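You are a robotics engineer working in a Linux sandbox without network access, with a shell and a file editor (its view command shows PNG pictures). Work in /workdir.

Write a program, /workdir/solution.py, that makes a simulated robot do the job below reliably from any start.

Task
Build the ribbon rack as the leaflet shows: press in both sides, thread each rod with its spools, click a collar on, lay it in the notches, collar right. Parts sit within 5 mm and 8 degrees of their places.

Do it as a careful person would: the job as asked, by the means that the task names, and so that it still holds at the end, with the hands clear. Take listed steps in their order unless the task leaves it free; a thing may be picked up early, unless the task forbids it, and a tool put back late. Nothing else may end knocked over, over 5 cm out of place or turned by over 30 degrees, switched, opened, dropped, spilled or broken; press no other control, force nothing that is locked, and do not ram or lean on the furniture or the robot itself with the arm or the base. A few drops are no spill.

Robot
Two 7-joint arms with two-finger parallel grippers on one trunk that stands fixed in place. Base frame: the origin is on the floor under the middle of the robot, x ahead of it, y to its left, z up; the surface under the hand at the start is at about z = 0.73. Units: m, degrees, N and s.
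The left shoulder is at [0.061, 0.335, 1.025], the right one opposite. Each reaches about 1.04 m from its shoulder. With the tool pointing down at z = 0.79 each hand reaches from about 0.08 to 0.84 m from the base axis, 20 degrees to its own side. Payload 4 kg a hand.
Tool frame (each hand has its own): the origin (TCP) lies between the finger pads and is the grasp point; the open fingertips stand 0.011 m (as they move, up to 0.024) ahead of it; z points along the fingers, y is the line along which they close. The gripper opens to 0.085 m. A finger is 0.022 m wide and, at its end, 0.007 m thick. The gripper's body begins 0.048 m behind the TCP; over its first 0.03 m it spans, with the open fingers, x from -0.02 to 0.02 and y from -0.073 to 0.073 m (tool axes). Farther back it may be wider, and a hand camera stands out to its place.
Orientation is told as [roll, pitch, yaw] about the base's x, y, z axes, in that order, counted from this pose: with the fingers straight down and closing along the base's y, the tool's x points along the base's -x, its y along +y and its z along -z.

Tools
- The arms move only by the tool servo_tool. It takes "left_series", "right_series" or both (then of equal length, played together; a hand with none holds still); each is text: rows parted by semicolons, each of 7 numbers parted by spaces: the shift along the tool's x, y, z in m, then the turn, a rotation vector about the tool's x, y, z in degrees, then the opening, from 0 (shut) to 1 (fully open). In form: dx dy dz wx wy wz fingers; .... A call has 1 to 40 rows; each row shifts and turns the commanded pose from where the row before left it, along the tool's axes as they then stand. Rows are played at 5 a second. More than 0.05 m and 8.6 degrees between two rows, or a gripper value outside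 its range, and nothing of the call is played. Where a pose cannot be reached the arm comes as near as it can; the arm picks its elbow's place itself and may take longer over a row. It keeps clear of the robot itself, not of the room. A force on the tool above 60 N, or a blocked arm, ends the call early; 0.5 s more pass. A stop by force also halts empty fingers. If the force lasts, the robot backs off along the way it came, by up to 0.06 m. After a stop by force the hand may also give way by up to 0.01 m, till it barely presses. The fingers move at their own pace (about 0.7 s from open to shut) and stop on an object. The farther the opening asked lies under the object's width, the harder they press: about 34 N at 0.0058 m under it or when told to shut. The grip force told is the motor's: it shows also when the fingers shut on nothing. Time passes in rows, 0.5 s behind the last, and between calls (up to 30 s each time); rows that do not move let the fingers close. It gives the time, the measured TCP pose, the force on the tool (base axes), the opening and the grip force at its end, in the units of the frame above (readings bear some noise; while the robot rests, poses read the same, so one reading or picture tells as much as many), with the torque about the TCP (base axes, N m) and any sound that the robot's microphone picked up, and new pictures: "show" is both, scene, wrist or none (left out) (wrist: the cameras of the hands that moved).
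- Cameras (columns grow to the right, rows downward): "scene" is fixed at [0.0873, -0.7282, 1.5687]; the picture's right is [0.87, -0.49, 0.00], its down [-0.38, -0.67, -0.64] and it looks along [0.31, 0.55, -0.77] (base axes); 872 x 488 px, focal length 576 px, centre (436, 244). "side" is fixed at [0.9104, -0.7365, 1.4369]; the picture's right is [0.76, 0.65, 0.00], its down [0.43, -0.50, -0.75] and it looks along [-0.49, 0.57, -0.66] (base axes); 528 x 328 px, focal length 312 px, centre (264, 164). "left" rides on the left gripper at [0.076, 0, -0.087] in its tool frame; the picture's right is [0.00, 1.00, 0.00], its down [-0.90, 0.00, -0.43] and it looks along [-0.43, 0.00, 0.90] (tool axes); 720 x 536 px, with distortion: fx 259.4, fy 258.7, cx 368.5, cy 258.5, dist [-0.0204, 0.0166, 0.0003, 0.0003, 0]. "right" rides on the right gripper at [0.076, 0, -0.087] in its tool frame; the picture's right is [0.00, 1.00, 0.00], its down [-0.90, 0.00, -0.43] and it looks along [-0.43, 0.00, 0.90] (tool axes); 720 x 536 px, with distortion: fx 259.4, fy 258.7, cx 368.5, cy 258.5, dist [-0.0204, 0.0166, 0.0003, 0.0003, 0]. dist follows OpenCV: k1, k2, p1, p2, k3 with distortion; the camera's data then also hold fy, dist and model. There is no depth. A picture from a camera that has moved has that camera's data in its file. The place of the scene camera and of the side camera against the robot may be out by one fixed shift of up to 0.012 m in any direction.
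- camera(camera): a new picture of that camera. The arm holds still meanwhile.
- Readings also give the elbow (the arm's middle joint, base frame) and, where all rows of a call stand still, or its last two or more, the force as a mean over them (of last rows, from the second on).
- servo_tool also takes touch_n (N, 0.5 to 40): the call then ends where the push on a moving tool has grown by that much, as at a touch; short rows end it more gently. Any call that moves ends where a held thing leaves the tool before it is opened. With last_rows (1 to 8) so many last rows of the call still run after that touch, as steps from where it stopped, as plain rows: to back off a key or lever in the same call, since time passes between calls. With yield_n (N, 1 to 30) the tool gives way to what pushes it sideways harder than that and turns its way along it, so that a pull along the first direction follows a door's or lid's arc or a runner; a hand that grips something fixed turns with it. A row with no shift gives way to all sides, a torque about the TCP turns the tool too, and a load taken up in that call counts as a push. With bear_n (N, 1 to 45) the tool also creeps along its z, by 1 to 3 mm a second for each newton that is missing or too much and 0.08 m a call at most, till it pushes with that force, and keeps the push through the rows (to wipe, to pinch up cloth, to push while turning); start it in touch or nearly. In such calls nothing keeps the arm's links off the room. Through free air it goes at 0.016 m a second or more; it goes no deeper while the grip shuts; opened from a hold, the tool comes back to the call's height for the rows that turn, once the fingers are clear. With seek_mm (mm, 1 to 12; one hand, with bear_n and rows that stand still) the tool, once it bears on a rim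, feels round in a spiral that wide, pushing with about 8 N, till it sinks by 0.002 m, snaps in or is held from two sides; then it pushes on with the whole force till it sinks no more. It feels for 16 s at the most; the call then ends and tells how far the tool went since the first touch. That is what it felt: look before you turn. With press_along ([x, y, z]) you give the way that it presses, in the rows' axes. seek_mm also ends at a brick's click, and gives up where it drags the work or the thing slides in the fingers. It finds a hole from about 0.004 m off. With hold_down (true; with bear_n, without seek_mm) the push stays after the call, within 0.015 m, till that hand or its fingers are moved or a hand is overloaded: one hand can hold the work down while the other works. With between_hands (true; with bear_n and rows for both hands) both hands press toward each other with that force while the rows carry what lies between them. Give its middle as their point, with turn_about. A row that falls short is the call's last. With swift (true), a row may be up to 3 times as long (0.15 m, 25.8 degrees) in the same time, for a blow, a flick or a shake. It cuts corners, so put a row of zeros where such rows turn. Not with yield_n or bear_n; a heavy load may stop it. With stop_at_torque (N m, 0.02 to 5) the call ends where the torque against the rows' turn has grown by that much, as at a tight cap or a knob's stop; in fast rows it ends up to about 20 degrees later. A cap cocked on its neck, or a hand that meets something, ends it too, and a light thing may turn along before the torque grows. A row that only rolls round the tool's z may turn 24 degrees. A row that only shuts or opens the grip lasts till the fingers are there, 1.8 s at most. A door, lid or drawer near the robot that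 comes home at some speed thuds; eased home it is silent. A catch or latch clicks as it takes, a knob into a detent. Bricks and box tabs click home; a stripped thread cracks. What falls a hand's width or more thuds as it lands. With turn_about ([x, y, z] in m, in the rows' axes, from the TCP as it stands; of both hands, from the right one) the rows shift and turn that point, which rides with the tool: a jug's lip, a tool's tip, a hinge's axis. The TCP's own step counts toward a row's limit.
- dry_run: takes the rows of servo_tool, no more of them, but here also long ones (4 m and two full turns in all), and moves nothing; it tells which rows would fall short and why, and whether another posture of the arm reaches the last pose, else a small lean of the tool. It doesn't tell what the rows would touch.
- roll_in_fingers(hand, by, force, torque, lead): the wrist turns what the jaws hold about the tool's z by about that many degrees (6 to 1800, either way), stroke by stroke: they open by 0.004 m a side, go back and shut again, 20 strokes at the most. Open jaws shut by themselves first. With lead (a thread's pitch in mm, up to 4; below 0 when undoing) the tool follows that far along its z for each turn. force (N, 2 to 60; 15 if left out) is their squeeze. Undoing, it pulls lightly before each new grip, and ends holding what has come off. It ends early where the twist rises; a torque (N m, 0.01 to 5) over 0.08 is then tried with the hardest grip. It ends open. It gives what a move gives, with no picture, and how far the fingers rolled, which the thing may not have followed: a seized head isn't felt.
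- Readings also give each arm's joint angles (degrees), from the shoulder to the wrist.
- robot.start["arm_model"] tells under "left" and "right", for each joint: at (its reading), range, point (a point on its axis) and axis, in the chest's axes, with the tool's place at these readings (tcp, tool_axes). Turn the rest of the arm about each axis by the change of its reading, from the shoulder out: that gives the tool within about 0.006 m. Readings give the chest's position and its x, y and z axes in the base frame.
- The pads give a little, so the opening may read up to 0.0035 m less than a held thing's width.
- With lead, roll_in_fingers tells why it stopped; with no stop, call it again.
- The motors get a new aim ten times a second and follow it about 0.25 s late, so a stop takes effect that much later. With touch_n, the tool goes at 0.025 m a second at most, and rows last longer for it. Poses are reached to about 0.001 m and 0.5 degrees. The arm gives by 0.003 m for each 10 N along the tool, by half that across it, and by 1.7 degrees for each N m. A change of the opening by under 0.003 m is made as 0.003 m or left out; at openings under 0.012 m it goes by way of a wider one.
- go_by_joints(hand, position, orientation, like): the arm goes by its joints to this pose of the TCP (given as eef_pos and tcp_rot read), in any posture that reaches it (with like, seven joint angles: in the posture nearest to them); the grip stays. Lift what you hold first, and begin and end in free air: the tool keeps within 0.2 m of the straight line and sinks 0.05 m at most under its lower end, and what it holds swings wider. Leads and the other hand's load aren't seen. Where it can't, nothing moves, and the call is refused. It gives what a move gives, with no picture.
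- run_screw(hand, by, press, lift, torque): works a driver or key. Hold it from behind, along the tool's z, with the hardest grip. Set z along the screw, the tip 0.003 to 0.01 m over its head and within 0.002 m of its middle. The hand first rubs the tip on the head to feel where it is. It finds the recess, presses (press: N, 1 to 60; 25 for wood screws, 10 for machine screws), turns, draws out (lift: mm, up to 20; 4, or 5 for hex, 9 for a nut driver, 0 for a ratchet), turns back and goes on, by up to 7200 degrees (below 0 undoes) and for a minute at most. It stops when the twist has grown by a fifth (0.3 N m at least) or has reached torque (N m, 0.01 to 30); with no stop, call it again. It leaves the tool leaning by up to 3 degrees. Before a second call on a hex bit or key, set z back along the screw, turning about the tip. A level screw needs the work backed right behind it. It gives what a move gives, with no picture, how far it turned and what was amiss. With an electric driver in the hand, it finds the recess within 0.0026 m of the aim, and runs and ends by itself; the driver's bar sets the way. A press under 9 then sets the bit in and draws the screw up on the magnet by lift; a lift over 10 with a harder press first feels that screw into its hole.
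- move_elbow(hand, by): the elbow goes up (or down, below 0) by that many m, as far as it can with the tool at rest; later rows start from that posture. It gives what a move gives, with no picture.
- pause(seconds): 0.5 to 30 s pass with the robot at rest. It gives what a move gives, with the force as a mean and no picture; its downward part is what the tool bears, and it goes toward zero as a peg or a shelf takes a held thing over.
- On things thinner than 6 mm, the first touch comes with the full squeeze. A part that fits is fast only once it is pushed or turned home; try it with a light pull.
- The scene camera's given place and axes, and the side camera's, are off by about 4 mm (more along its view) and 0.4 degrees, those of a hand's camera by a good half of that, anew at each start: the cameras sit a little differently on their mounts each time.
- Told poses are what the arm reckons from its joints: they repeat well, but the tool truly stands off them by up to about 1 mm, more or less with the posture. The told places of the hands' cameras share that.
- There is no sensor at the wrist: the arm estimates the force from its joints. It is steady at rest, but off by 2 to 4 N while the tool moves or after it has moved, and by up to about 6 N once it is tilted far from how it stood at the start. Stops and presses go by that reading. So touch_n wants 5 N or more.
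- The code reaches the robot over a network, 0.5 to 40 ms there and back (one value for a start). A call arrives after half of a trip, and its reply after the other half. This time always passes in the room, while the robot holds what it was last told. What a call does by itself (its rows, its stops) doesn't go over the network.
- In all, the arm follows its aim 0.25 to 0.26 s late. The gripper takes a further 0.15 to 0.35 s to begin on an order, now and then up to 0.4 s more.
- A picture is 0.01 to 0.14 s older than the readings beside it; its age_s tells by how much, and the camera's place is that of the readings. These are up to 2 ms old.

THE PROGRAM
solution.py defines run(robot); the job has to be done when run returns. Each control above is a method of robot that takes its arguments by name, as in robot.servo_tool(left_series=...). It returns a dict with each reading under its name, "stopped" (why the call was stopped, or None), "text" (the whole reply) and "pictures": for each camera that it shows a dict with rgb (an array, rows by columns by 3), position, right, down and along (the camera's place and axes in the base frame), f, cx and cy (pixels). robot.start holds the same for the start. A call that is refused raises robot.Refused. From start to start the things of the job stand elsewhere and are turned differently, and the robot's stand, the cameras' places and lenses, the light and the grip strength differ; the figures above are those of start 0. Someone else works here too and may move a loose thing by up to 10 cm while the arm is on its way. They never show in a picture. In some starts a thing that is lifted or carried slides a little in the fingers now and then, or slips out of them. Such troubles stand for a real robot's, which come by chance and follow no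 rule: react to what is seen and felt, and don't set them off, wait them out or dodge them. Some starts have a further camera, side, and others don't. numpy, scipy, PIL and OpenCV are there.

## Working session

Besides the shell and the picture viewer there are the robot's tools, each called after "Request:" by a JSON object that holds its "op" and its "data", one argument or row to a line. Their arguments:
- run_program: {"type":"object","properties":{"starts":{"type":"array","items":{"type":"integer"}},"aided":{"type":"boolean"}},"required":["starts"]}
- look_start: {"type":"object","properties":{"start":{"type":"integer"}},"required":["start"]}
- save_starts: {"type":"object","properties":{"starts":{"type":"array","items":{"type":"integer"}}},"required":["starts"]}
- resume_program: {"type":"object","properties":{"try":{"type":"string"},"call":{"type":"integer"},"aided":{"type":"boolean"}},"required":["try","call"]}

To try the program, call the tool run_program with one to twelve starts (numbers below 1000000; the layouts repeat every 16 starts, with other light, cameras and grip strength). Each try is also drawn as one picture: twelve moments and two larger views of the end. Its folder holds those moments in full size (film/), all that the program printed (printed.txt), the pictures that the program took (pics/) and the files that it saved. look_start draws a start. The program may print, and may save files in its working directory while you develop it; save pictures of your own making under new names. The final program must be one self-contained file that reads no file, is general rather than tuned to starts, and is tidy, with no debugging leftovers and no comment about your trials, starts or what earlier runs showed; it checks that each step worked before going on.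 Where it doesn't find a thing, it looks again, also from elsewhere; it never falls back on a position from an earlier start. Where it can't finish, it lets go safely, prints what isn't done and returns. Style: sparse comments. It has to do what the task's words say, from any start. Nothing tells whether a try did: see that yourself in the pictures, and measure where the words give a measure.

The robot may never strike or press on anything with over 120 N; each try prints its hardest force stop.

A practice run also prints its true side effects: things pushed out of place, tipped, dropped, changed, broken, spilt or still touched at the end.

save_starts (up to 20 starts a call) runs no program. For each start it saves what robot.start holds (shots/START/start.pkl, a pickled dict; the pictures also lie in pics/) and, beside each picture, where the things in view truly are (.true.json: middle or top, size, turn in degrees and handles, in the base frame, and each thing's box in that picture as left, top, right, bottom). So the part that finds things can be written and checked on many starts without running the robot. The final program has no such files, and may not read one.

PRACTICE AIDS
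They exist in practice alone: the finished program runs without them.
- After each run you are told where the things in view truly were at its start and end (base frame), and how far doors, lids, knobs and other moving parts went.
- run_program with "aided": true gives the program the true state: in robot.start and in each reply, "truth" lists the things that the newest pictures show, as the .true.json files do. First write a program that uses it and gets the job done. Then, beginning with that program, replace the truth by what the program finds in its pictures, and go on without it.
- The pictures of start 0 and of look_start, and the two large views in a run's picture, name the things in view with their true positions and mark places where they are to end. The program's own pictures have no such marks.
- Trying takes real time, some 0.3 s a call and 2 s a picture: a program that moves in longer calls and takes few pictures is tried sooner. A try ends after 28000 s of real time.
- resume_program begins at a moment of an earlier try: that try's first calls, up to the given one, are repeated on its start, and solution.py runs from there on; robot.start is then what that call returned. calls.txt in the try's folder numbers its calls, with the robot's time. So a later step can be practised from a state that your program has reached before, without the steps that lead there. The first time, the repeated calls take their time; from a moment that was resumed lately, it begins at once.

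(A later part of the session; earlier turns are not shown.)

View /workdir/runs/017_start59/film.png

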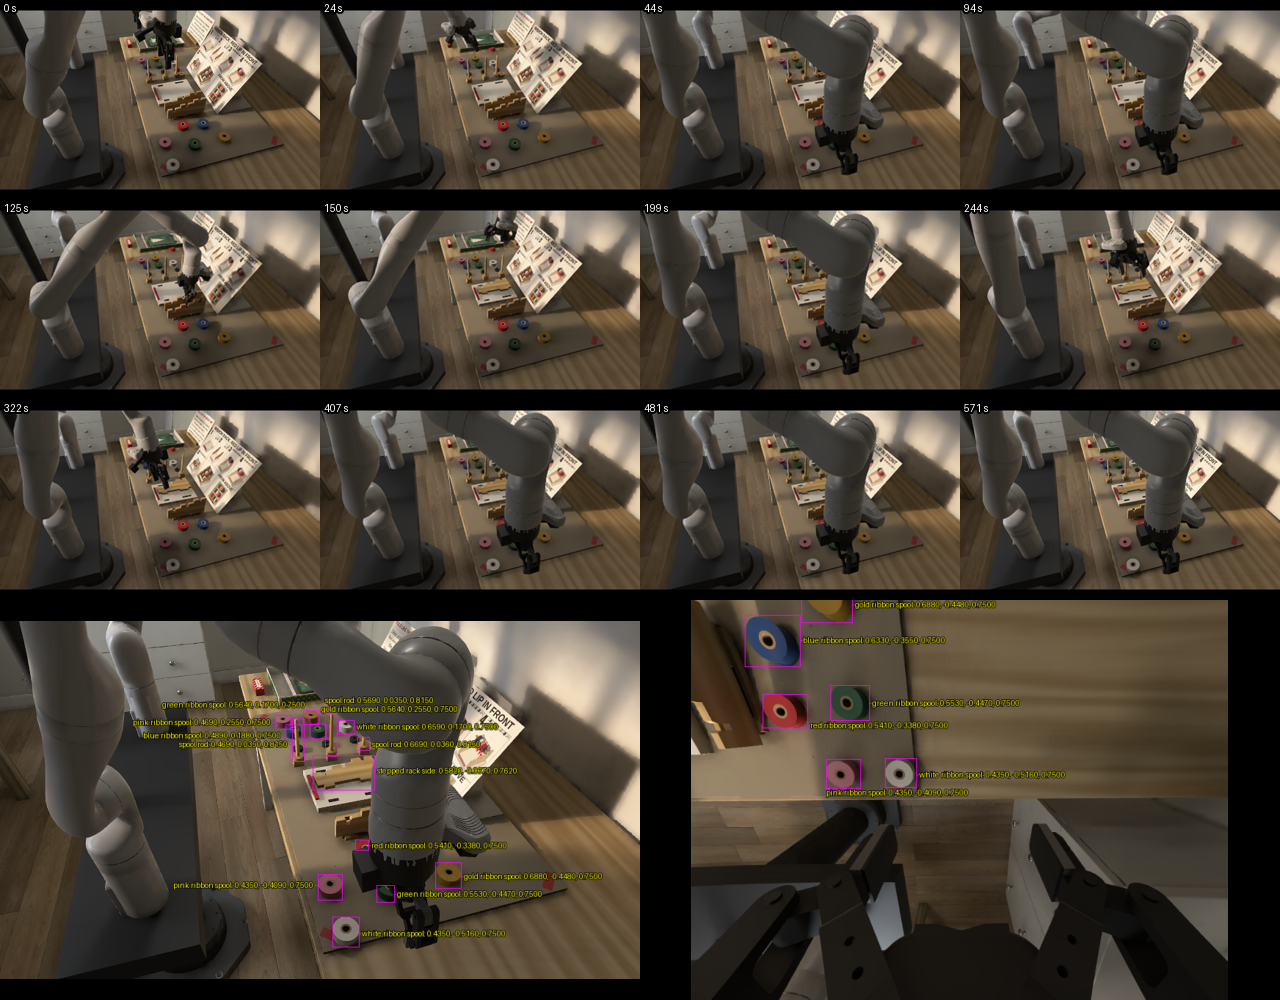

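```bash
cd /workdir && export OMP_NUM_THREADS=1 OPENBLAS_NUM_THREADS=1 && awk '$1>925' runs/017_start62/log.txt | grep -v "      right\|      left" | cut -c1-250 | awk '$1<1080 || $1>1270' | head -70
```

```text
 925.2   lower None
 928.5   shot 78 right bias [-0.2 -0.9 -0.7] j [  -4.   62.  -16.   68.   53.   82. -128.]
 928.5   fit rod 83/46 moved [ 0.1 -2.3 -0.1] tilt 0.0
 928.5 LOOK_AGAIN
 932.3   shot 79 right bias [ 0.3 -1.2 -0.3] j [ -11.   38.   13.   67.    6.   90. -112.]
 940.2   shot 80 right bias [ 0.6 -0.5 -0.4] j [ 63.  32.  98. 113.  32.  70. 120.]
 946.4   shot 81 right bias [ 0.2 -0.1 -0.5] j [113.  35.  89. 111.  30.  54. 152.]
 950.1   shot 82 right bias [ 0.1 -0.2 -0.2] j [ 37.  38.  42.  74.  46.  90. 112.]
 961.7   shot 83 left bias [-0.6  0.7 -0. ] j [-20.  25. -51. 102.  47.  65. 133.]
 972.1   shot 84 left bias [-0.4  0.5 -0.2] j [ -34.   21.   20.   95.  -10.   63. -132.]
 974.2   shot 85 left bias [-0.7  0.6  0.1] j [ -18.   29.   11.   84.  -36.   74. -114.]
 979.7   shot 86 left bias [-1.   0.8 -0.2] j [-14.  41. -18.  58.  -2.  88.  15.]
 979.7   review 0/0 47/44 50/44 54/44 40/44 59/44 53/44 33/44 75/1547 78/1452 78/1444 67/1217 78/1430 69/1322 65/1279 92/489 lost
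 979.7   search
 979.7 THREAD rod
 979.7   TAKE collar [-90.8 200.3   5.6] 0.55 left az73 tilt15 cam+0.3 in part [ 1.3  3.6 20.5] open 46
 985.9   shot 87 left bias [-1.1  0.9 -0.5] j [ -6.  37. -35. 112.  12.  32.  62.]
 985.9   fit collar 73/81 moved [-0.3  0.5 -0.2] tilt 0.0
 996.5   shot 88 left bias [-1.2  0.9 -0.4] j [ -8.  54. -37.  55.  14.  78.  85.]
 996.5   fit rod 95/47 moved [-1.  -0.3  0.1] tilt 0.0
 996.5   measure az59 tilt15 cam+0.3 hold [-1.2 -0.1  1.8] [ 0.  -1.2  0. ] gap 30.0 supports 94/58 94/58 82/64 84/57 87/57 75/40 95/47
1002.9   lower None
1005.9   shot 89 left bias [-0.8  0.6 -0.5] j [-11.  53. -37.  57.  13.  76.  81.]
1005.9   fit rod 68/244 moved [0.  0.3 0. ] tilt 0.0
1005.9 CLICK_COLLAR rod
1025.1   press True
1026.6 LAY rod
1026.6 TROUBLE lay there is no room to take the next part
1026.6 LOOK_AGAIN
1030.5   shot 90 left bias [-0.6  0.7  0.1] j [-10.  22. -49. 101.  36.  58. 122.]
1040.4   shot 91 left bias [-0.6  0.3  0.1] j [ -33.   20.   18.   94.   -8.   64. -133.]
1042.7   shot 92 left bias [-0.5  0.5  0.1] j [ -15.   32.   12.   82.  -39.   78. -124.]
1048.8   shot 93 left bias [-1.2  0.9 -0.1] j [-11.  46. -23.  52.  -3.  87.  29.]
1056.1   shot 94 right bias [ 0.  -1.1  0. ] j [ -8.  32.   8.  75.  -1.  84. -74.]
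1059.6   shot 95 right bias [ 0.4 -0.8 -0.2] j [ -30.   10.  -10.  109.   12.   62. -162.]
1063.3   shot 96 right bias [ 0.2 -0.3 -0.7] j [  32.   20.  -40.  104.  -39.   64. -133.]
1073.8   shot 97 right bias [ 0.3 -0.3 -0.3] j [ 27.  40.  26.  67.  39.  90. 118.]
1073.8   review 36/44 57/44 44/44 59/44 0/0 0/0 43/44 66/44 74/1780 76/1827 64/1621 68/1530 lost
1073.8   search
1073.8 LAY rod
1073.8 TROUBLE lay there is no room to take the next part
1073.8 LOOK_AGAIN
1079.5   shot 98 right bias [-0.4 -0.4 -0.3] j [28. 41. 31. 73. -3. 86. 75.]
1271.5   shot 128 right bias [ 0.4 -0.5 -0.4] j [ -50.   22.  -90.  117.  -17.   43. -137.]
1276.5   shot 129 right bias [ 0.1 -0.2 -0.4] j [ -26.   72. -105.   66.  -47.   96. -176.]
1276.5   review 45/44 73/44 44/44 60/44 0/0 57/44 56/44 75/44 75/1818 76/1938 66/1694 67/1633 lost
1276.5   search
1276.5 LAY rod
1276.5 TROUBLE lay there is no room to take the next part
1276.5 LOOK_AGAIN
1276.5   dry: right hand would fall short: row 7, 8, 9, 10, 11, 12, 13, 14, 15 (row 7: joint 6 at its end (1 is at the shoulder); short by 0.021 m and 10.0 degrees; another posture of the arm reaches the last pose) of 15
1276.5   dry: right hand would fall short: row 5, 6, 7, 8, 9, 10, 11, 12, 13, 14, 15, 16 (row 5: joint 6, 7 at its end (1 is at the shoulder); short by 0.028 m and 13.0 degrees; another posture of the arm reaches the last pose) of 16
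1276.5   dry: right hand would fall short: row 4, 5, 6, 7, 8, 9, 10, 11, 12, 13, 14, 15 (row 4: joint 6, 7 at its end (1 is at the shoulder); short by 0.007 m and 2.0 degrees; another posture of the arm reaches the last pose) of 15
1281.3   SWING right [ -14.   60. -115.   37.  -50.  118. -176.] [  5.  49.   0.   0. -27. 147.  27.]
1281.3   swing: it found no way there; nothing moved
1281.3 TROUBLE look_again the right arm was stopped
1281.3 LOOK_AGAIN
1281.3   dry: right hand would fall short: row 4, 5, 6, 7, 8, 9, 10, 11, 12, 13, 14 (row 4: joint 6 at its end (1 is at the shoulder); short by 0.011 m and 12.0 degrees; another posture of the arm reaches the last pose) of 14
1281.3   dry: right hand would fall short: row 4, 5, 6, 7, 8, 9, 10, 11, 12, 13, 14 (row 4: joint 6 at its end (1 is at the shoulder); short by 0.047 m and 17.0 degrees; another posture of the arm reaches the last pose) of 14
1281.3   dry: right hand would fall short: row 4, 5, 6, 7, 8, 9, 10, 11, 12, 13, 14 (row 4: joint 6, 7 at its end (1 is at the shoulder); short by 0.051 m and 10.0 degrees; another posture of the arm reaches the last pose) of 14
1282.3   SWING right [ -13.   59. -115.   36.  -50.  118. -175.] [ 11.  33.   0.  26. -26. 131. 101.]
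1282.3   swing: it found no way there; nothing moved
1282.3 TROUBLE look_again the right arm was stopped
1282.3 LOOK_AGAIN
1282.3   dry: right hand would fall short: row 4, 5, 6, 7, 8, 9, 10, 11, 12 (row 4: joint 6 at its end (1 is at the shoulder); short by 0.024 m and 21.0 degrees; another posture of the arm reaches the last pose) of 12
1282.3   dry: right hand would fall short: row 3, 4, 5, 6, 7, 8, 9, 10, 11, 12 (row 3: joint 6, 7 at its end (1 is at the shoulder); short by 0.027 m and 9.0 degrees; another posture of the arm reaches the last pose) of 12
1282.3   dry: right hand would fall short: row 4, 5, 6, 7, 8, 9, 10, 11, 12, 13 (row 4: joint 6, 7 at its end (1 is at the shoulder); short by 0.077 m and 16.0 degrees; another posture of the arm reaches the last pose) of 13
1283.3   SWING right [ -13.   58. -115.   36.  -50.  118. -175.] [  9.  47.   0.   0. -31. 146.  73.]
1283.3   swing: it found no way there; nothing moved
1283.3 TROUBLE look_again the right arm was stopped
```

```bash
cd /workdir && wc -l src/*.py dev/*.py && cat mk.sh && cat src/00_head.py src/10_arm.py src/20_parts.py
```

```text
   227 src/00_head.py
   162 src/10_arm.py
   271 src/20_parts.py
   265 src/30_vision.py
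   298 src/40_scene.py
   173 src/50_plan.py
   434 src/60_job.py
    22 dev/_res.py
    74 dev/ba.py
    37 dev/base.py
    28 dev/bench.py
   122 dev/debug.py
    24 dev/e1.py
    35 dev/e2.py
    20 dev/e3.py
    66 dev/e4.py
     9 dev/e4h.py
    50 dev/e5.py
    24 dev/e6.py
     5 dev/e7.py
    54 dev/kin0.py
    16 dev/m1.py
    54 dev/off.py
    32 dev/resume.py
    26 dev/survey0.py
  2528 total
#!/bin/sh
cd /workdir; if [ "$1" = final ]; then cat src/*.py > solution.py; else cat src/*.py dev/debug.py $@ > solution.py; fi; python3 -m py_compile solution.py && wc -l solution.py
"""Builds the ribbon rack: two sides pressed into the base, three threaded rods in their notches."""
import collections
import contextlib
import copy
import functools
import itertools

import cv2
import numpy as np
from scipy import ndimage
from scipy.spatial.transform import Rotation

MM = 0.001
AHEAD, LEFT, UP = np.eye(3)
TOOL_DOWN = np.diag([-1.0, 1.0, -1.0])
CAMERA_ON_TOOL = np.array([0.076, 0.0, -0.087])
FULL_GAP = 0.085


class Trouble(Exception):
    """A step did not work out; it may be tried again."""


# ---------------------------------------------------------------- geometry

def vec(*values):
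    return np.array(values, float)


def mm(*values):
    return MM * np.array(values, float)


def norm(v):
    return np.linalg.norm(v, axis=-1)


def unit(v):
    return v / np.maximum(norm(v), 1e-12)[..., None]


def grid(*axes):
    return np.stack(np.meshgrid(*axes, indexing="ij"), -1)


def turn(rotvec):
    return cv2.Rodrigues(np.asarray(rotvec, float))[0]


def turn_of(R):
    return Rotation.from_matrix(R).as_rotvec()


def about(axis, degrees):
    return turn(axis * np.radians(degrees))


def angle(a, b):
    return np.degrees(np.arccos(np.clip(np.sum(unit(a) * unit(b), -1), -1, 1)))


def swing(a, b):
    """The least turn that takes direction a to direction b."""
    axis = np.cross(unit(a), unit(b))
    if norm(axis) < 1e-9:
        axis = np.cross(a, [0.3, 0.5, 0.8])
    return about(unit(axis), angle(a, b))


def leaning(azimuth, tilt, camera_on_top=True):
    """Tool axes with the hand `tilt` degrees off the vertical, toward `azimuth` from its fingers."""
    flip = TOOL_DOWN if camera_on_top else np.diag([1.0, -1.0, -1.0])
    return about(UP, azimuth) @ about(LEFT, tilt) @ flip


class Pose:
    def __init__(self, p, R=None):
        self.p = np.array(p, float)
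        self.R = np.eye(3) if R is None else np.array(R, float)

    def __matmul__(self, other):
        if isinstance(other, Pose):
            return Pose(self.p + self.R @ other.p, self.R @ other.R)
        return np.asarray(other, float) @ self.R.T + self.p

    @property
    def inv(self):
        return Pose(-self.R.T @ self.p, self.R.T)

    @property
    def axis(self):
        return self.R[:, 2]

    def local(self, points):
        return (np.asarray(points, float) - self.p) @ self.R

    def shifted(self, by):
        return Pose(self.p + by, self.R)

    def advanced(self, by):
        return self.shifted(by * self.axis)

    def nudged(self, twist):
        return Pose(self.p + twist[:3], turn(twist[3:]) @ self.R)

    def twist_to(self, other):
        return np.r_[other.p - self.p, turn_of(other.R @ self.R.T)]


HERE = Pose(np.zeros(3))


def spun(axis, degrees):
    return Pose(np.zeros(3), about(axis, degrees))


class Solid:
    """A box, or a cylinder along its own z."""

    def __init__(self, pose, half, is_round=False):
        self.pose, self.half, self.is_round = pose, np.array(half, float), is_round

    def at(self, pose):
        return Solid(pose @ self.pose, self.half, self.is_round)

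    def distance(self, points):
        q = self.pose.local(points)
        if self.is_round:
            out = np.stack([np.hypot(q[..., 0], q[..., 1]), np.abs(q[..., 2])], -1) - self.half[1:]
        else:
            out = np.abs(q) - self.half
        return norm(np.maximum(out, 0)) + np.minimum(out.max(-1), 0)

    def hides(self, eye, points, grown):
        half = self.half + grown
        start = self.pose.local(eye)
        ray = self.pose.local(points) - start + 1e-12
        near, far = (-half - start) / ray, (half - start) / ray
        enter, leave = np.minimum(near, far), np.maximum(near, far)
        if self.is_round:
            a, b = np.sum(ray[:, :2] ** 2, 1), ray[:, :2] @ start[:2]
            root = np.sqrt(np.maximum(b * b - a * (start[:2] @ start[:2] - half[0] ** 2), 0))
            enter[:, :2], leave[:, :2] = ((-b - root) / a)[:, None], ((-b + root) / a)[:, None]
        return np.maximum(enter.max(1), 0) < np.minimum(leave.min(1), 1)

    def beads(self):
        """Balls (x, y, z, radius) that fill the solid, with bare points on its corners."""
        r = self.half.min()
        steps = [np.linspace(r - h, h - r, 1 + int(np.ceil(1.4 * (h - r) / r))) for h in self.half]
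        centres = np.array(list(itertools.product(*steps)))
        corners = np.array(list(itertools.product((-1, 1), repeat=3))) * self.half
        if self.is_round:
            spokes = circle(1, 0, 12)[0]
            if self.half[0] > r:
                centres = spokes * (self.half[0] - r)
            corners = np.vstack([spokes * self.half[0] + end * self.half[2] * UP for end in (-1, 1)])
        return np.c_[self.pose @ np.vstack([centres, corners]), [r] * len(centres) + [0] * len(corners)]


def box(x, y, z):
    """From the spans along x, y and z in mm."""
    spans = np.sort(mm(x, y, z))
    return Solid(Pose(spans.mean(1)), np.ptp(spans, axis=1) / 2)


def drum(radius, low, high):
    return Solid(Pose(mm(0, 0, (low + high) / 2)), mm(radius, radius, (high - low) / 2), True)


def circle(radius, height, count):
    """Points on a circle round z, and its tangents there."""
    a = np.arange(count) * 2 * np.pi / count
    spokes = np.c_[np.cos(a), np.sin(a), 0 * a]
    return radius * spokes + height * UP, np.cross(UP, spokes)


def line(a, b, spacing):
    count = max(1, int(norm(b - a) / spacing))
    share = (np.arange(count) + 1) / (count + 1)
    return a + share[:, None] * (b - a), np.tile(unit(b - a), (count, 1))


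def clearance(tools, beads, solids, enough=0.03):
    """For each tool pose, the least distance from the beads that ride with it to the solids."""
    R, p = np.array([t.R for t in tools]), np.array([t.p for t in tools])
    points = (beads[:, :3] @ R.transpose(0, 2, 1) + p[:, None]).reshape(-1, 3)
    radii = np.tile(beads[:, 3], len(tools))
    low, high = (points - radii[:, None] - enough).T.copy(), (points + radii[:, None] + enough).T.copy()
    least = np.full(len(points), enough)
    for solid in solids:
        extent = np.abs(solid.pose.R) @ solid.half
        near = np.flatnonzero(low[2] < solid.pose.p[2] + extent[2])
        for i in (1, 0):
            near = near[(low[i, near] < solid.pose.p[i] + extent[i]) & (high[i, near] > solid.pose.p[i] - extent[i])]
        if len(near):
            least[near] = np.minimum(least[near], solid.distance(points[near]) - radii[near])
    return least.reshape(len(tools), -1).min(1)


# ---------------------------------------------------------------- the hand's shape

def fingertip(gap):
    """How far the fingertips stand ahead of the TCP."""
    return np.interp(gap, mm(0, 20, 40, 55, 70, 85), mm(24, 23.7, 22, 19.7, 16.2, 11))


@functools.lru_cache(None)
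def hand_solids(gap_mm):
    """Fingers, palm, camera and wrist in the tool frame."""
    def link(a, b, width, thickness):
        a, b = mm(0, *a), mm(0, *b)
        return Solid(Pose((a + b) / 2, swing(UP, b - a)), [width * MM / 2, thickness * MM / 2, norm(b - a) / 2 + 4 * MM])

    h, t = gap_mm / 2, fingertip(gap_mm * MM) / MM
    elbow = (58 + 8 * gap_mm / 85, -65 - 25 * gap_mm / 85)
    finger = [box((-11, 11), (h, h + 7), (t - 37, t - 3)), box((-7, 7), (h, h + 7), (t - 7, t)),
              box((-9, 9), (h + 3, h + 14), (t - 42, t - 6)), link((h + 9, t - 30), (h + 26, t - 50), 24, 13),
              link((h + 26, t - 50), elbow, 28, 14), link((13, -78), (h + 7.5, t - 44), 40, 12)]
    body = [box((-20, 20), (-26, 26), (-90, -49)), box((-20, 20), (-62, 62), (-108, -68)), drum(38, -150, -88),
            drum(48, -350, -135), box((62, 96), (-20, 20), (-117, -84)), box((30, 80), (-20, 20), (-140, -100)),
            box((-56, -30), (-20, 20), (-120, -82)), box((30, 80), (-47, 47), (-165, -138))]
    return finger + [part.at(spun(UP, 180)) for part in finger] + body


@functools.lru_cache(None)
def hand_beads(gap_mm):
    return np.vstack([solid.beads() for solid in hand_solids(gap_mm)])


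# ---------------------------------------------------------------- one arm

def turns(angles):
    """Turns about z, y and z in a row, for an array of such triples."""
    return Rotation.from_euler("ZYZ", angles, degrees=True).as_matrix()


def resample(path, step, degrees):
    """Poses along the path, at most so far apart, easing in and out."""
    twists = [a.twist_to(b) for a, b in zip(path, path[1:])]
    ends = np.cumsum([0] + [max(norm(t[:3]) / step, np.degrees(norm(t[3:])) / degrees, 1e-6) for t in twists])
    pace = np.ones(int(np.ceil(ends[-1] + 0.99)) if ends[-1] > 0.5 else 1)
    pace[[0, -1]] = 0.5
    poses = []
    for s in np.cumsum(pace) / pace.sum() * ends[-1]:
        i = min(np.searchsorted(ends, s) - 1, len(twists) - 1)
        poses.append(path[i].nudged(twists[i] * (s - ends[i]) / (ends[i + 1] - ends[i])))
    return poses


def camera_pose(picture):
    axes = np.transpose([picture[key] for key in ("right", "down", "along")])
    return Pose(picture["position"], Rotation.from_matrix(axes).as_matrix())


class Arm:
    MOUNT_SPREAD = 3, 0.5

    def __init__(self, robot, name):
        self.robot, self.name, self.reading = robot, name, robot.start
        self.opening = min(self.gap, FULL_GAP)
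        self.bias = np.zeros(6)
        self.lens = Pose(CAMERA_ON_TOOL, self.pose.R.T @ camera_pose(robot.start["pictures"][name]).R)
        self.mount = HERE
        self.held = self.hold = self.width = self.origin = None
        self.heard, self.shunned = "", []
        model = robot.start["arm_model"][name]
        chest = Pose(robot.start["chest position"], np.transpose(robot.start["chest axes"]))
        points, axes = chest @ model["point"], np.array(model["axis"]) @ chest.R.T
        self.shoulder = points[1]
        links = np.diff([points[1], points[3], points[5], chest @ model["tcp"]], axis=0)
        self.lengths = norm(links)
        self.signs = np.sign([axes[0] @ UP, 1, 1, 1, axes[4] @ links[1], 1, axes[6] @ links[2]])

    def read(self, what):
        return np.array(self.reading[f"{self.name}_{what}"], float)

    @property
    def pose(self):
        axes = Rotation.from_euler("xyz", self.read("tcp_rot"), degrees=True).as_matrix()
        return Pose(self.read("eef_pos"), axes @ TOOL_DOWN).nudged(self.bias)

    @property
    def gap(self):
        return float(self.read("finger_gap"))

    @property
    def force(self):
        return self.read("contact_force")

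    @property
    def joints(self):
        return self.read("joint angles") * self.signs

    def wrists(self, tools):
        """Where the wrist is at these poses, seen from the shoulder."""
        return np.array([tool.p - self.lengths[2] * tool.axis for tool in tools]) - self.shoulder

    def postures(self, tools):
        """Joint angles that reach these poses with the elbow up."""
        R, wrist = np.array([tool.R for tool in tools]), self.wrists(tools)
        upper, fore, _ = self.lengths
        elbow = np.arccos(np.clip((norm(wrist) ** 2 - upper ** 2 - fore ** 2) / (2 * upper * fore), -1, 1))
        lift = np.arctan2(norm(wrist[:, :2]), wrist[:, 2]) - np.arctan2(fore * np.sin(elbow), upper + fore * np.cos(elbow))
        heading, lift, elbow = np.degrees([np.arctan2(wrist[:, 1], wrist[:, 0]), lift, elbow])
        M = turns(np.c_[heading, lift + elbow, 0 * lift]).transpose(0, 2, 1) @ R
        rest = [np.arctan2(M[:, 1, 2], M[:, 0, 2]), np.arccos(np.clip(M[:, 2, 2], -1, 1)), np.arctan2(-M[:, 2, 1], M[:, 2, 0])]
        return np.c_[heading, lift, 0 * lift, elbow, np.degrees(rest).T]

    def strain(self, tools):
        """0 for poses that come easily, above 1 for those out of reach or too near the other arm."""
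        _, lift, _, elbow, twist, bend, roll = self.postures(tools).T
        apart = norm(self.wrists(tools)[:, :2] + self.shoulder[:2] * [0, 2])
        across = -np.sign(self.shoulder[1]) * np.array([tool.p[1] for tool in tools])
        return np.max([(30 - lift) / 22, (45 - elbow) / 27, (elbow - 120) / 22, (np.abs(twist) - 100) / 60,
                       (bend - 90) / 22, (25 - bend) / 30, (np.abs(roll) - 125) / 40, (0.34 - apart) / 0.12,
                       (across - 0.25) / 0.22, 0 * lift], axis=0)

    def effort(self, start, tools):
        """The cost of turning the wrist from the start to each of these poses."""
        return 0.001 * np.abs(self.postures(tools) - self.postures([start]))[:, 4:].sum(1)

    def drawn_in(self, tool):
        """The pose, drawn toward the shoulder as far as it takes to keep the elbow bent."""
        wrist = self.wrists([tool])[0]
        limit = np.sqrt(max((0.99 * self.lengths[:2].sum()) ** 2 - wrist[2] ** 2, 0))
        return tool.shifted(min(limit - norm(wrist[:2]), 0) * unit(wrist * [1, 1, 0]))

    def sweep(self, goal, count):
        """The tool's poses if all joints turned evenly from here to the goal."""
        joints = self.joints
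        for i in (1, 5):
            if joints[i] < 0:
                joints[i - 1:i + 2] = (joints[i - 1:i + 2] * [1, -1, 1] + [360, 180, 360]) % 360 - 180
        q = np.linspace(joints, self.postures([goal])[0], count)
        upper = turns(q[:, :3])
        fore = upper @ turns(q[:, 2:5] * [0, 1, 0])
        hand = fore @ turns(q[:, 4:] + [0, 0, 180])
        poses = list(map(Pose, self.shoulder + np.stack([upper, fore, hand], -1)[:, :, 2] @ self.lengths, hand))
        errors = np.linspace(poses[0].twist_to(self.pose), poses[-1].twist_to(goal), count)
        return [pose.nudged(error) for pose, error in zip(poses, errors)]

    def rows(self, start, poses):
        rows = [[*a.local(b.p), *np.degrees(turn_of(a.R.T @ b.R)), self.opening / FULL_GAP]
                for a, b in zip([start] + poses, poses)]
        return {f"{self.name}_series": ";".join(" ".join(f"{value:.5f}" for value in row) for row in rows)}

    def note(self, reading):
        self.reading = reading
        self.heard += "".join(text for text in reading["text"].splitlines() if text.startswith("heard"))
        return reading["stopped"]

    def play(self, poses, **options):
        """Returns why the rows were stopped, if they were."""
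        start = self.pose
        for i in range(0, len(poses), 40):
            stopped = self.note(self.robot.servo_tool(**self.rows(start, poses[i:i + 40]), **options))
            if stopped:
                return stopped
            start = poses[i:i + 40][-1]

    def reaches(self, path):
        poses = resample([self.pose] + path, 0.08, 20)
        reply = self.robot.dry_run(**self.rows(self.pose, poses[::-1][::1 + len(poses) // 40][::-1]))
        return "would fall short" not in reply["text"]

    def move(self, *path, speed=0.2, **options):
        poses = resample([self.pose, *path], speed / 5, 6.5 if self.held else 8)
        return self.play(poses + poses[-1:] * 2, **options)

    def shift(self, by, speed=0.1, **options):
        return self.move(self.pose.shifted(by), speed=speed, **options)

    def swing_to(self, target):
        orientation = Rotation.from_matrix(target.R @ TOOL_DOWN).as_euler("xyz", degrees=True)
        like = self.postures([target])[0] * self.signs
        try:
            return self.note(self.robot.go_by_joints(hand=self.name, position=target.p.tolist(),
                                                     orientation=orientation.tolist(), like=like.tolist()))
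        except self.robot.Refused as refusal:
            return str(refusal)

    def set_fingers(self, opening):
        self.opening = float(np.clip(opening, 0, FULL_GAP))
        self.play([self.pose] * 3)

    def beads(self, *gaps):
        """The hand as it is, and at these other gaps, with its load."""
        beads = [hand_beads(gap) for gap in {round(gap / MM) for gap in (self.gap, *gaps)}]
        return np.vstack(beads + [solid.at(self.hold).beads() for solid in (self.held.shape if self.held else [])])


# ---------------------------------------------------------------- the kit's parts

def joined(pieces):
    return tuple(np.vstack(column) for column in zip(*pieces))


def loop(corners, spacing):
    corners = mm(*corners)
    return [line(a, b, spacing * MM) for a, b in zip(corners, np.roll(corners, -1, axis=0))]


def rectangle(x, y, z, spacing):
    return loop([(x[0], y[0], z), (x[1], y[0], z), (x[1], y[1], z), (x[0], y[1], z)], spacing)


def prism(profile, half):
    """The edges of a board with this profile in x and z, without those it stands on."""
    faces = [edge for y in (-half, half) for edge in loop([(x, y, z) for x, z in profile], 7)[:-1]]
    return faces + [line(mm(x, -half, z), mm(x, half, z), 3.3 * MM) for x, z in profile[1:-1]]


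def hoop(radius, height, density=1):
    return circle(radius * MM, height * MM, int(density * (10 + 1.2 * radius)))


def flanks(eye, radius, low, high):
    """The two lines that bound a cylinder round z as seen from the eye."""
    share = radius * MM / max(norm(eye[:2]), 1e-6)
    if share > 0.7:
        return []
    toward = unit(eye * [1, 1, 0])
    feet = [radius * MM * (share * toward + side * np.sqrt(1 - share ** 2) * np.cross(UP, toward)) for side in (-1, 1)]
    return [line(foot + low * MM * UP, foot + high * MM * UP, 3.5 * MM) for foot in feet]


def end_arc(eye, radius, height, outward):
    """The half of a rounded end's rim that stands against the background."""
    points, tangents = hoop(radius, height)
    keep = points[:, :2] @ eye[:2] * outward * (eye[2] - height * MM) < 0
    return points[keep], tangents[keep]


class Part:
    """Its pose is None while its place is not known; `sure` is the share of its outline that a picture must show."""
    sure = 0.45
    shape = []
    marks = []

    def __init__(self, pose=None):
        self.pose = pose

    def __str__(self):
        return type(self).__name__.lower()

    @property
    def solids(self):
        return [solid.at(self.pose) for solid in self.shape] if self.pose else []

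    @property
    def beads(self):
        """Balls that fill it, in its own frame."""
        beads = np.vstack([solid.beads() for solid in self.shape])
        return beads[beads[:, 3] > 0]

    @property
    def centre(self):
        return self.pose.p

    def edges(self, eye):
        return self.marks

    def own_outline(self, eye):
        points, tangents = joined(self.edges(eye))
        seen = np.ones(len(points), bool)
        for solid in self.shape:
            seen &= ~solid.hides(eye, points, -0.25 * MM)
        return points[seen], tangents[seen]

    def outline(self, eye):
        """Points on the edges that the eye sees of this part, and the edges' directions."""
        points, tangents = self.own_outline(self.pose.local(eye))
        return self.pose @ points, tangents @ self.pose.R.T


class Side(Part):
    """Origin under its middle, level with the ends of the tabs; the high end is toward +x."""
    STEPS = [(-62, -92, -31, 65), (0, -31, 31, 81), (62, 31, 92, 97)]
    shape = [box((-92, 92), (-5, 5), (10, 47)), box((-75, 74.5), (-5, 5), (0, 10))] + [
        box(x, (-5, 5), (46, z)) for notch, start, end, top in STEPS
        for x, z in (((start, notch - 6), top), ((notch + 6, end), top), ((start, end), top - 18))]
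    profile = [(-92, 10)] + [corner for notch, start, end, top in STEPS for corner in (
        (start, top), (notch - 8.4, top), (notch - 5.4, top - 5), (notch - 5.4, top - 18), (notch + 5.4, top - 18),
        (notch + 5.4, top - 5), (notch + 8.4, top), (end, top))] + [(92, 10)]
    marks = prism(profile, 5)
    rests = [(HERE, range(-9, 10, 3))]

    @property
    def centre(self):
        return self.pose @ mm(0, 0, 48.5)


class Base(Part):
    """Origin in the middle of its top; the red lip is toward -x. Sides pressed into it count as part of it."""
    HEIGHT = 18
    SEATS = {"left": Pose(mm(3.75, 61.5, -10)), "right": Pose(mm(3.75, -61.5, -10))}
    BOARD = [box((-104, 104), (-80, 80), (-HEIGHT, 0)), box((-102, -92), (-50, 50), (0, 5))]
    marks = rectangle((-104, 104), (-80, 80), 0, 9) + [
        edge for x in ((-71.5, -43), (28.5, 79)) for y in (-61.5, 61.5) for edge in rectangle(x, (y - 5.45, y + 5.45), 0, 4)]
    rests = [(Pose(mm(0, 0, HEIGHT)), range(-24, 25, 3))]

    def __init__(self, pose=None):
        super().__init__(pose)
        self.filled = []

    @property
    def shape(self):
        return self.BOARD + [solid.at(self.SEATS[place]) for place in self.filled for solid in Side.shape]

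    def edges(self, eye):
        return self.marks + [(self.SEATS[place] @ points, tangents) for place in self.filled for points, tangents in Side.marks]

    def seat(self, place):
        return self.pose @ self.SEATS[place]

    def notches(self, row):
        """Where a rod lies, collar to the right; row 0 is at the back."""
        x, _, _, top = Side.STEPS[2 - row]
        return self.pose @ Pose(self.SEATS["left"].p * [1, 0, 1] + mm(x, Rod.LENGTH / 2 - 0.5, top - 13.5), about(AHEAD, 90))


class Block(Part):
    """Origin in the middle of its top."""
    HEIGHT = 22
    shape = [box((-14, 14), (-14, 14), (-HEIGHT, 0))]
    marks = rectangle((-14, 14), (-14, 14), 0, 4) + [hoop(5, 0)]

    @property
    def seat(self):
        return self.pose @ Pose(mm(0, 0, -18))


class Leaflet(Part):
    """Origin in the middle of its lower edge, x to the right, y up the page; the marks are its view from above."""
    ROWS, CELLS = (97, 66, 35), (108.7, 120.4, 132.1, 143.8)
    shape = [box((-216, 216), (0, 312), (-120, 0))]
    marks = rectangle((85, 166), (9, 125), 0, 4) + sum((rectangle((103, 149.5), (y - 12, y + 12), 0, 4) for y in ROWS), [])


class Ring(Part):
    """A spool or a collar: origin in the middle, z along the bore."""
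    RADIUS = HUB = BORE = HEIGHT = 0

    @property
    def rests(self):
        """Flat, propped on an edge, and on its rim."""
        middle = mm(0, 0, self.HEIGHT / 2)
        return [(Pose(middle), [0]), (Pose(middle, about(LEFT, 20)), range(0, 360, 30)),
                (Pose(mm(0, 0, self.RADIUS), about(LEFT, 90)), range(0, 180, 10))]

    def girth(self):
        """Points round the body, and the normals there."""
        spokes = circle(1, 0, 24)[0]
        return spokes * self.RADIUS * MM, spokes

    def skin(self):
        """Points where its colour shows, and the normals there."""
        points = circle((self.RADIUS + self.HUB) / 2 * MM, 0, 16)[0]
        return joined([(points + self.HEIGHT / 2 * MM * face, np.tile(face, (16, 1))) for face in (UP, -UP)] + [self.girth()])

    def bore_rim(self, eye, height):
        """The stretch of the bore's rim at one end that the eye sees against the opening at the other."""
        points, tangents = hoop(self.BORE, height, 1.5)
        beyond = points - (eye - points) * 2 * height * MM / (eye[2] - height * MM + 1e-9)
        keep = norm(beyond[:, :2]) < (self.BORE + 0.05) * MM
        return points[keep], tangents[keep]


class Spool(Ring):
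    RADIUS, HUB, BORE, HEIGHT = 25, 10.5, 6.15, 22
    shape = [drum(RADIUS, -11, 11)]

    def __init__(self, colour):
        super().__init__()
        self.colour = colour

    def __str__(self):
        return f"{self.colour} spool"

    def edges(self, eye):
        near = np.copysign(self.HEIGHT / 2, eye[2])
        return [hoop(radius, near) for radius in (self.RADIUS, self.HUB, self.BORE)] + [hoop(self.RADIUS, -near)]

    def own_outline(self, eye):
        return joined([super().own_outline(eye), self.bore_rim(eye, -np.copysign(self.HEIGHT / 2, eye[2]))])


class Collar(Ring):
    RADIUS, HUB, BORE, HEIGHT = 15, 4.6, 4.6, 12
    shape = [drum(RADIUS, -6, 6)]
    colour = "black"

    def own_outline(self, eye):
        """Black on black does not show: only its silhouette, and the bore where the eye sees through it."""
        near, pieces = np.copysign(self.HEIGHT / 2, eye[2]), flanks(eye, self.RADIUS, -6, 6)
        for height in (near, -near):
            points, tangents = hoop(self.RADIUS, height, 2)
            keep = (np.sum(unit(eye - points) * unit(points * [1, 1, 0]), 1) > 0) == (height != near)
            pieces += [(points[keep], tangents[keep]), self.bore_rim(eye, height)]
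        return joined(pieces)


class Rod(Part):
    """Origin at the end of the stub, z toward the tip."""
    LENGTH, FLANGE = 145, 26
    SECTIONS = [(4.5, 0, 18), (17, 18, FLANGE), (5.5, FLANGE, 115), (4.5, 115, LENGTH)]

    def __init__(self, pose=None):
        super().__init__(pose)
        self.row, self.rings, self.fastened = None, [], False

    @property
    def sure(self):
        return 0.42 if self.rings else 0.52

    @classmethod
    def radius_at(cls, height):
        return next(radius for radius, _, high in cls.SECTIONS if height < high + 2)

    def level(self, index):
        """Where along the rod the ring with this index begins."""
        return self.FLANGE + sum(ring.HEIGHT for ring in self.rings[:index])

    def ring_pose(self, index, ring):
        return self.pose @ Pose(mm(0, 0, self.level(index) + ring.HEIGHT / 2))

    @property
    def rests(self):
        if self.fastened:
            return [(Pose(mm(-self.LENGTH / 2, 0, Spool.RADIUS), about(LEFT, 90)), range(0, 360, 6)), (HERE, [0])]
        return [(Pose(mm(-self.LENGTH / 2, 0, 19), about(LEFT, 95.8)), range(0, 360, 30))]

    @property
    def sections(self):
        return self.SECTIONS + [(ring.RADIUS, self.level(i), self.level(i + 1)) for i, ring in enumerate(self.rings)]

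    @property
    def shape(self):
        return [drum(*section) for section in self.sections]

    @property
    def centre(self):
        return self.pose @ mm(0, 0, self.LENGTH / 2)

    @property
    def tip(self):
        return self.pose @ mm(0, 0, self.LENGTH)

    def edges(self, eye):
        rims = [hoop(radius, z) for radius, low, high in self.sections if radius > 6 for z in (low, high)]
        ends = [end_arc(eye, 3.9, 0, -1), end_arc(eye, 3.7, self.LENGTH, 1)]
        return rims + ends + sum((flanks(eye, *section) for section in self.sections), [])


class Pads(Part):
    """The edges of the fully open finger pads, in the tool frame."""
    marks = [line(mm(*a) * [1, side, 1], mm(*b) * [1, side, 1], 1.5 * MM) for side in (-1, 1) for a, b in (
        ((-10.5, 42.6, -25), (-10.5, 42.6, 5)), ((-6, 42.6, 10.2), (7, 42.6, 10.2)),
        ((11.5, 43.7, -26), (11.5, 43.7, 4)), ((11.5, 49.3, -26), (11.5, 49.3, 5)),
        ((11.5, 44, -27.6), (11.5, 49, -27.6)), ((11.5, 42.5, 7.1), (11.5, 48, 7.1)))]
```

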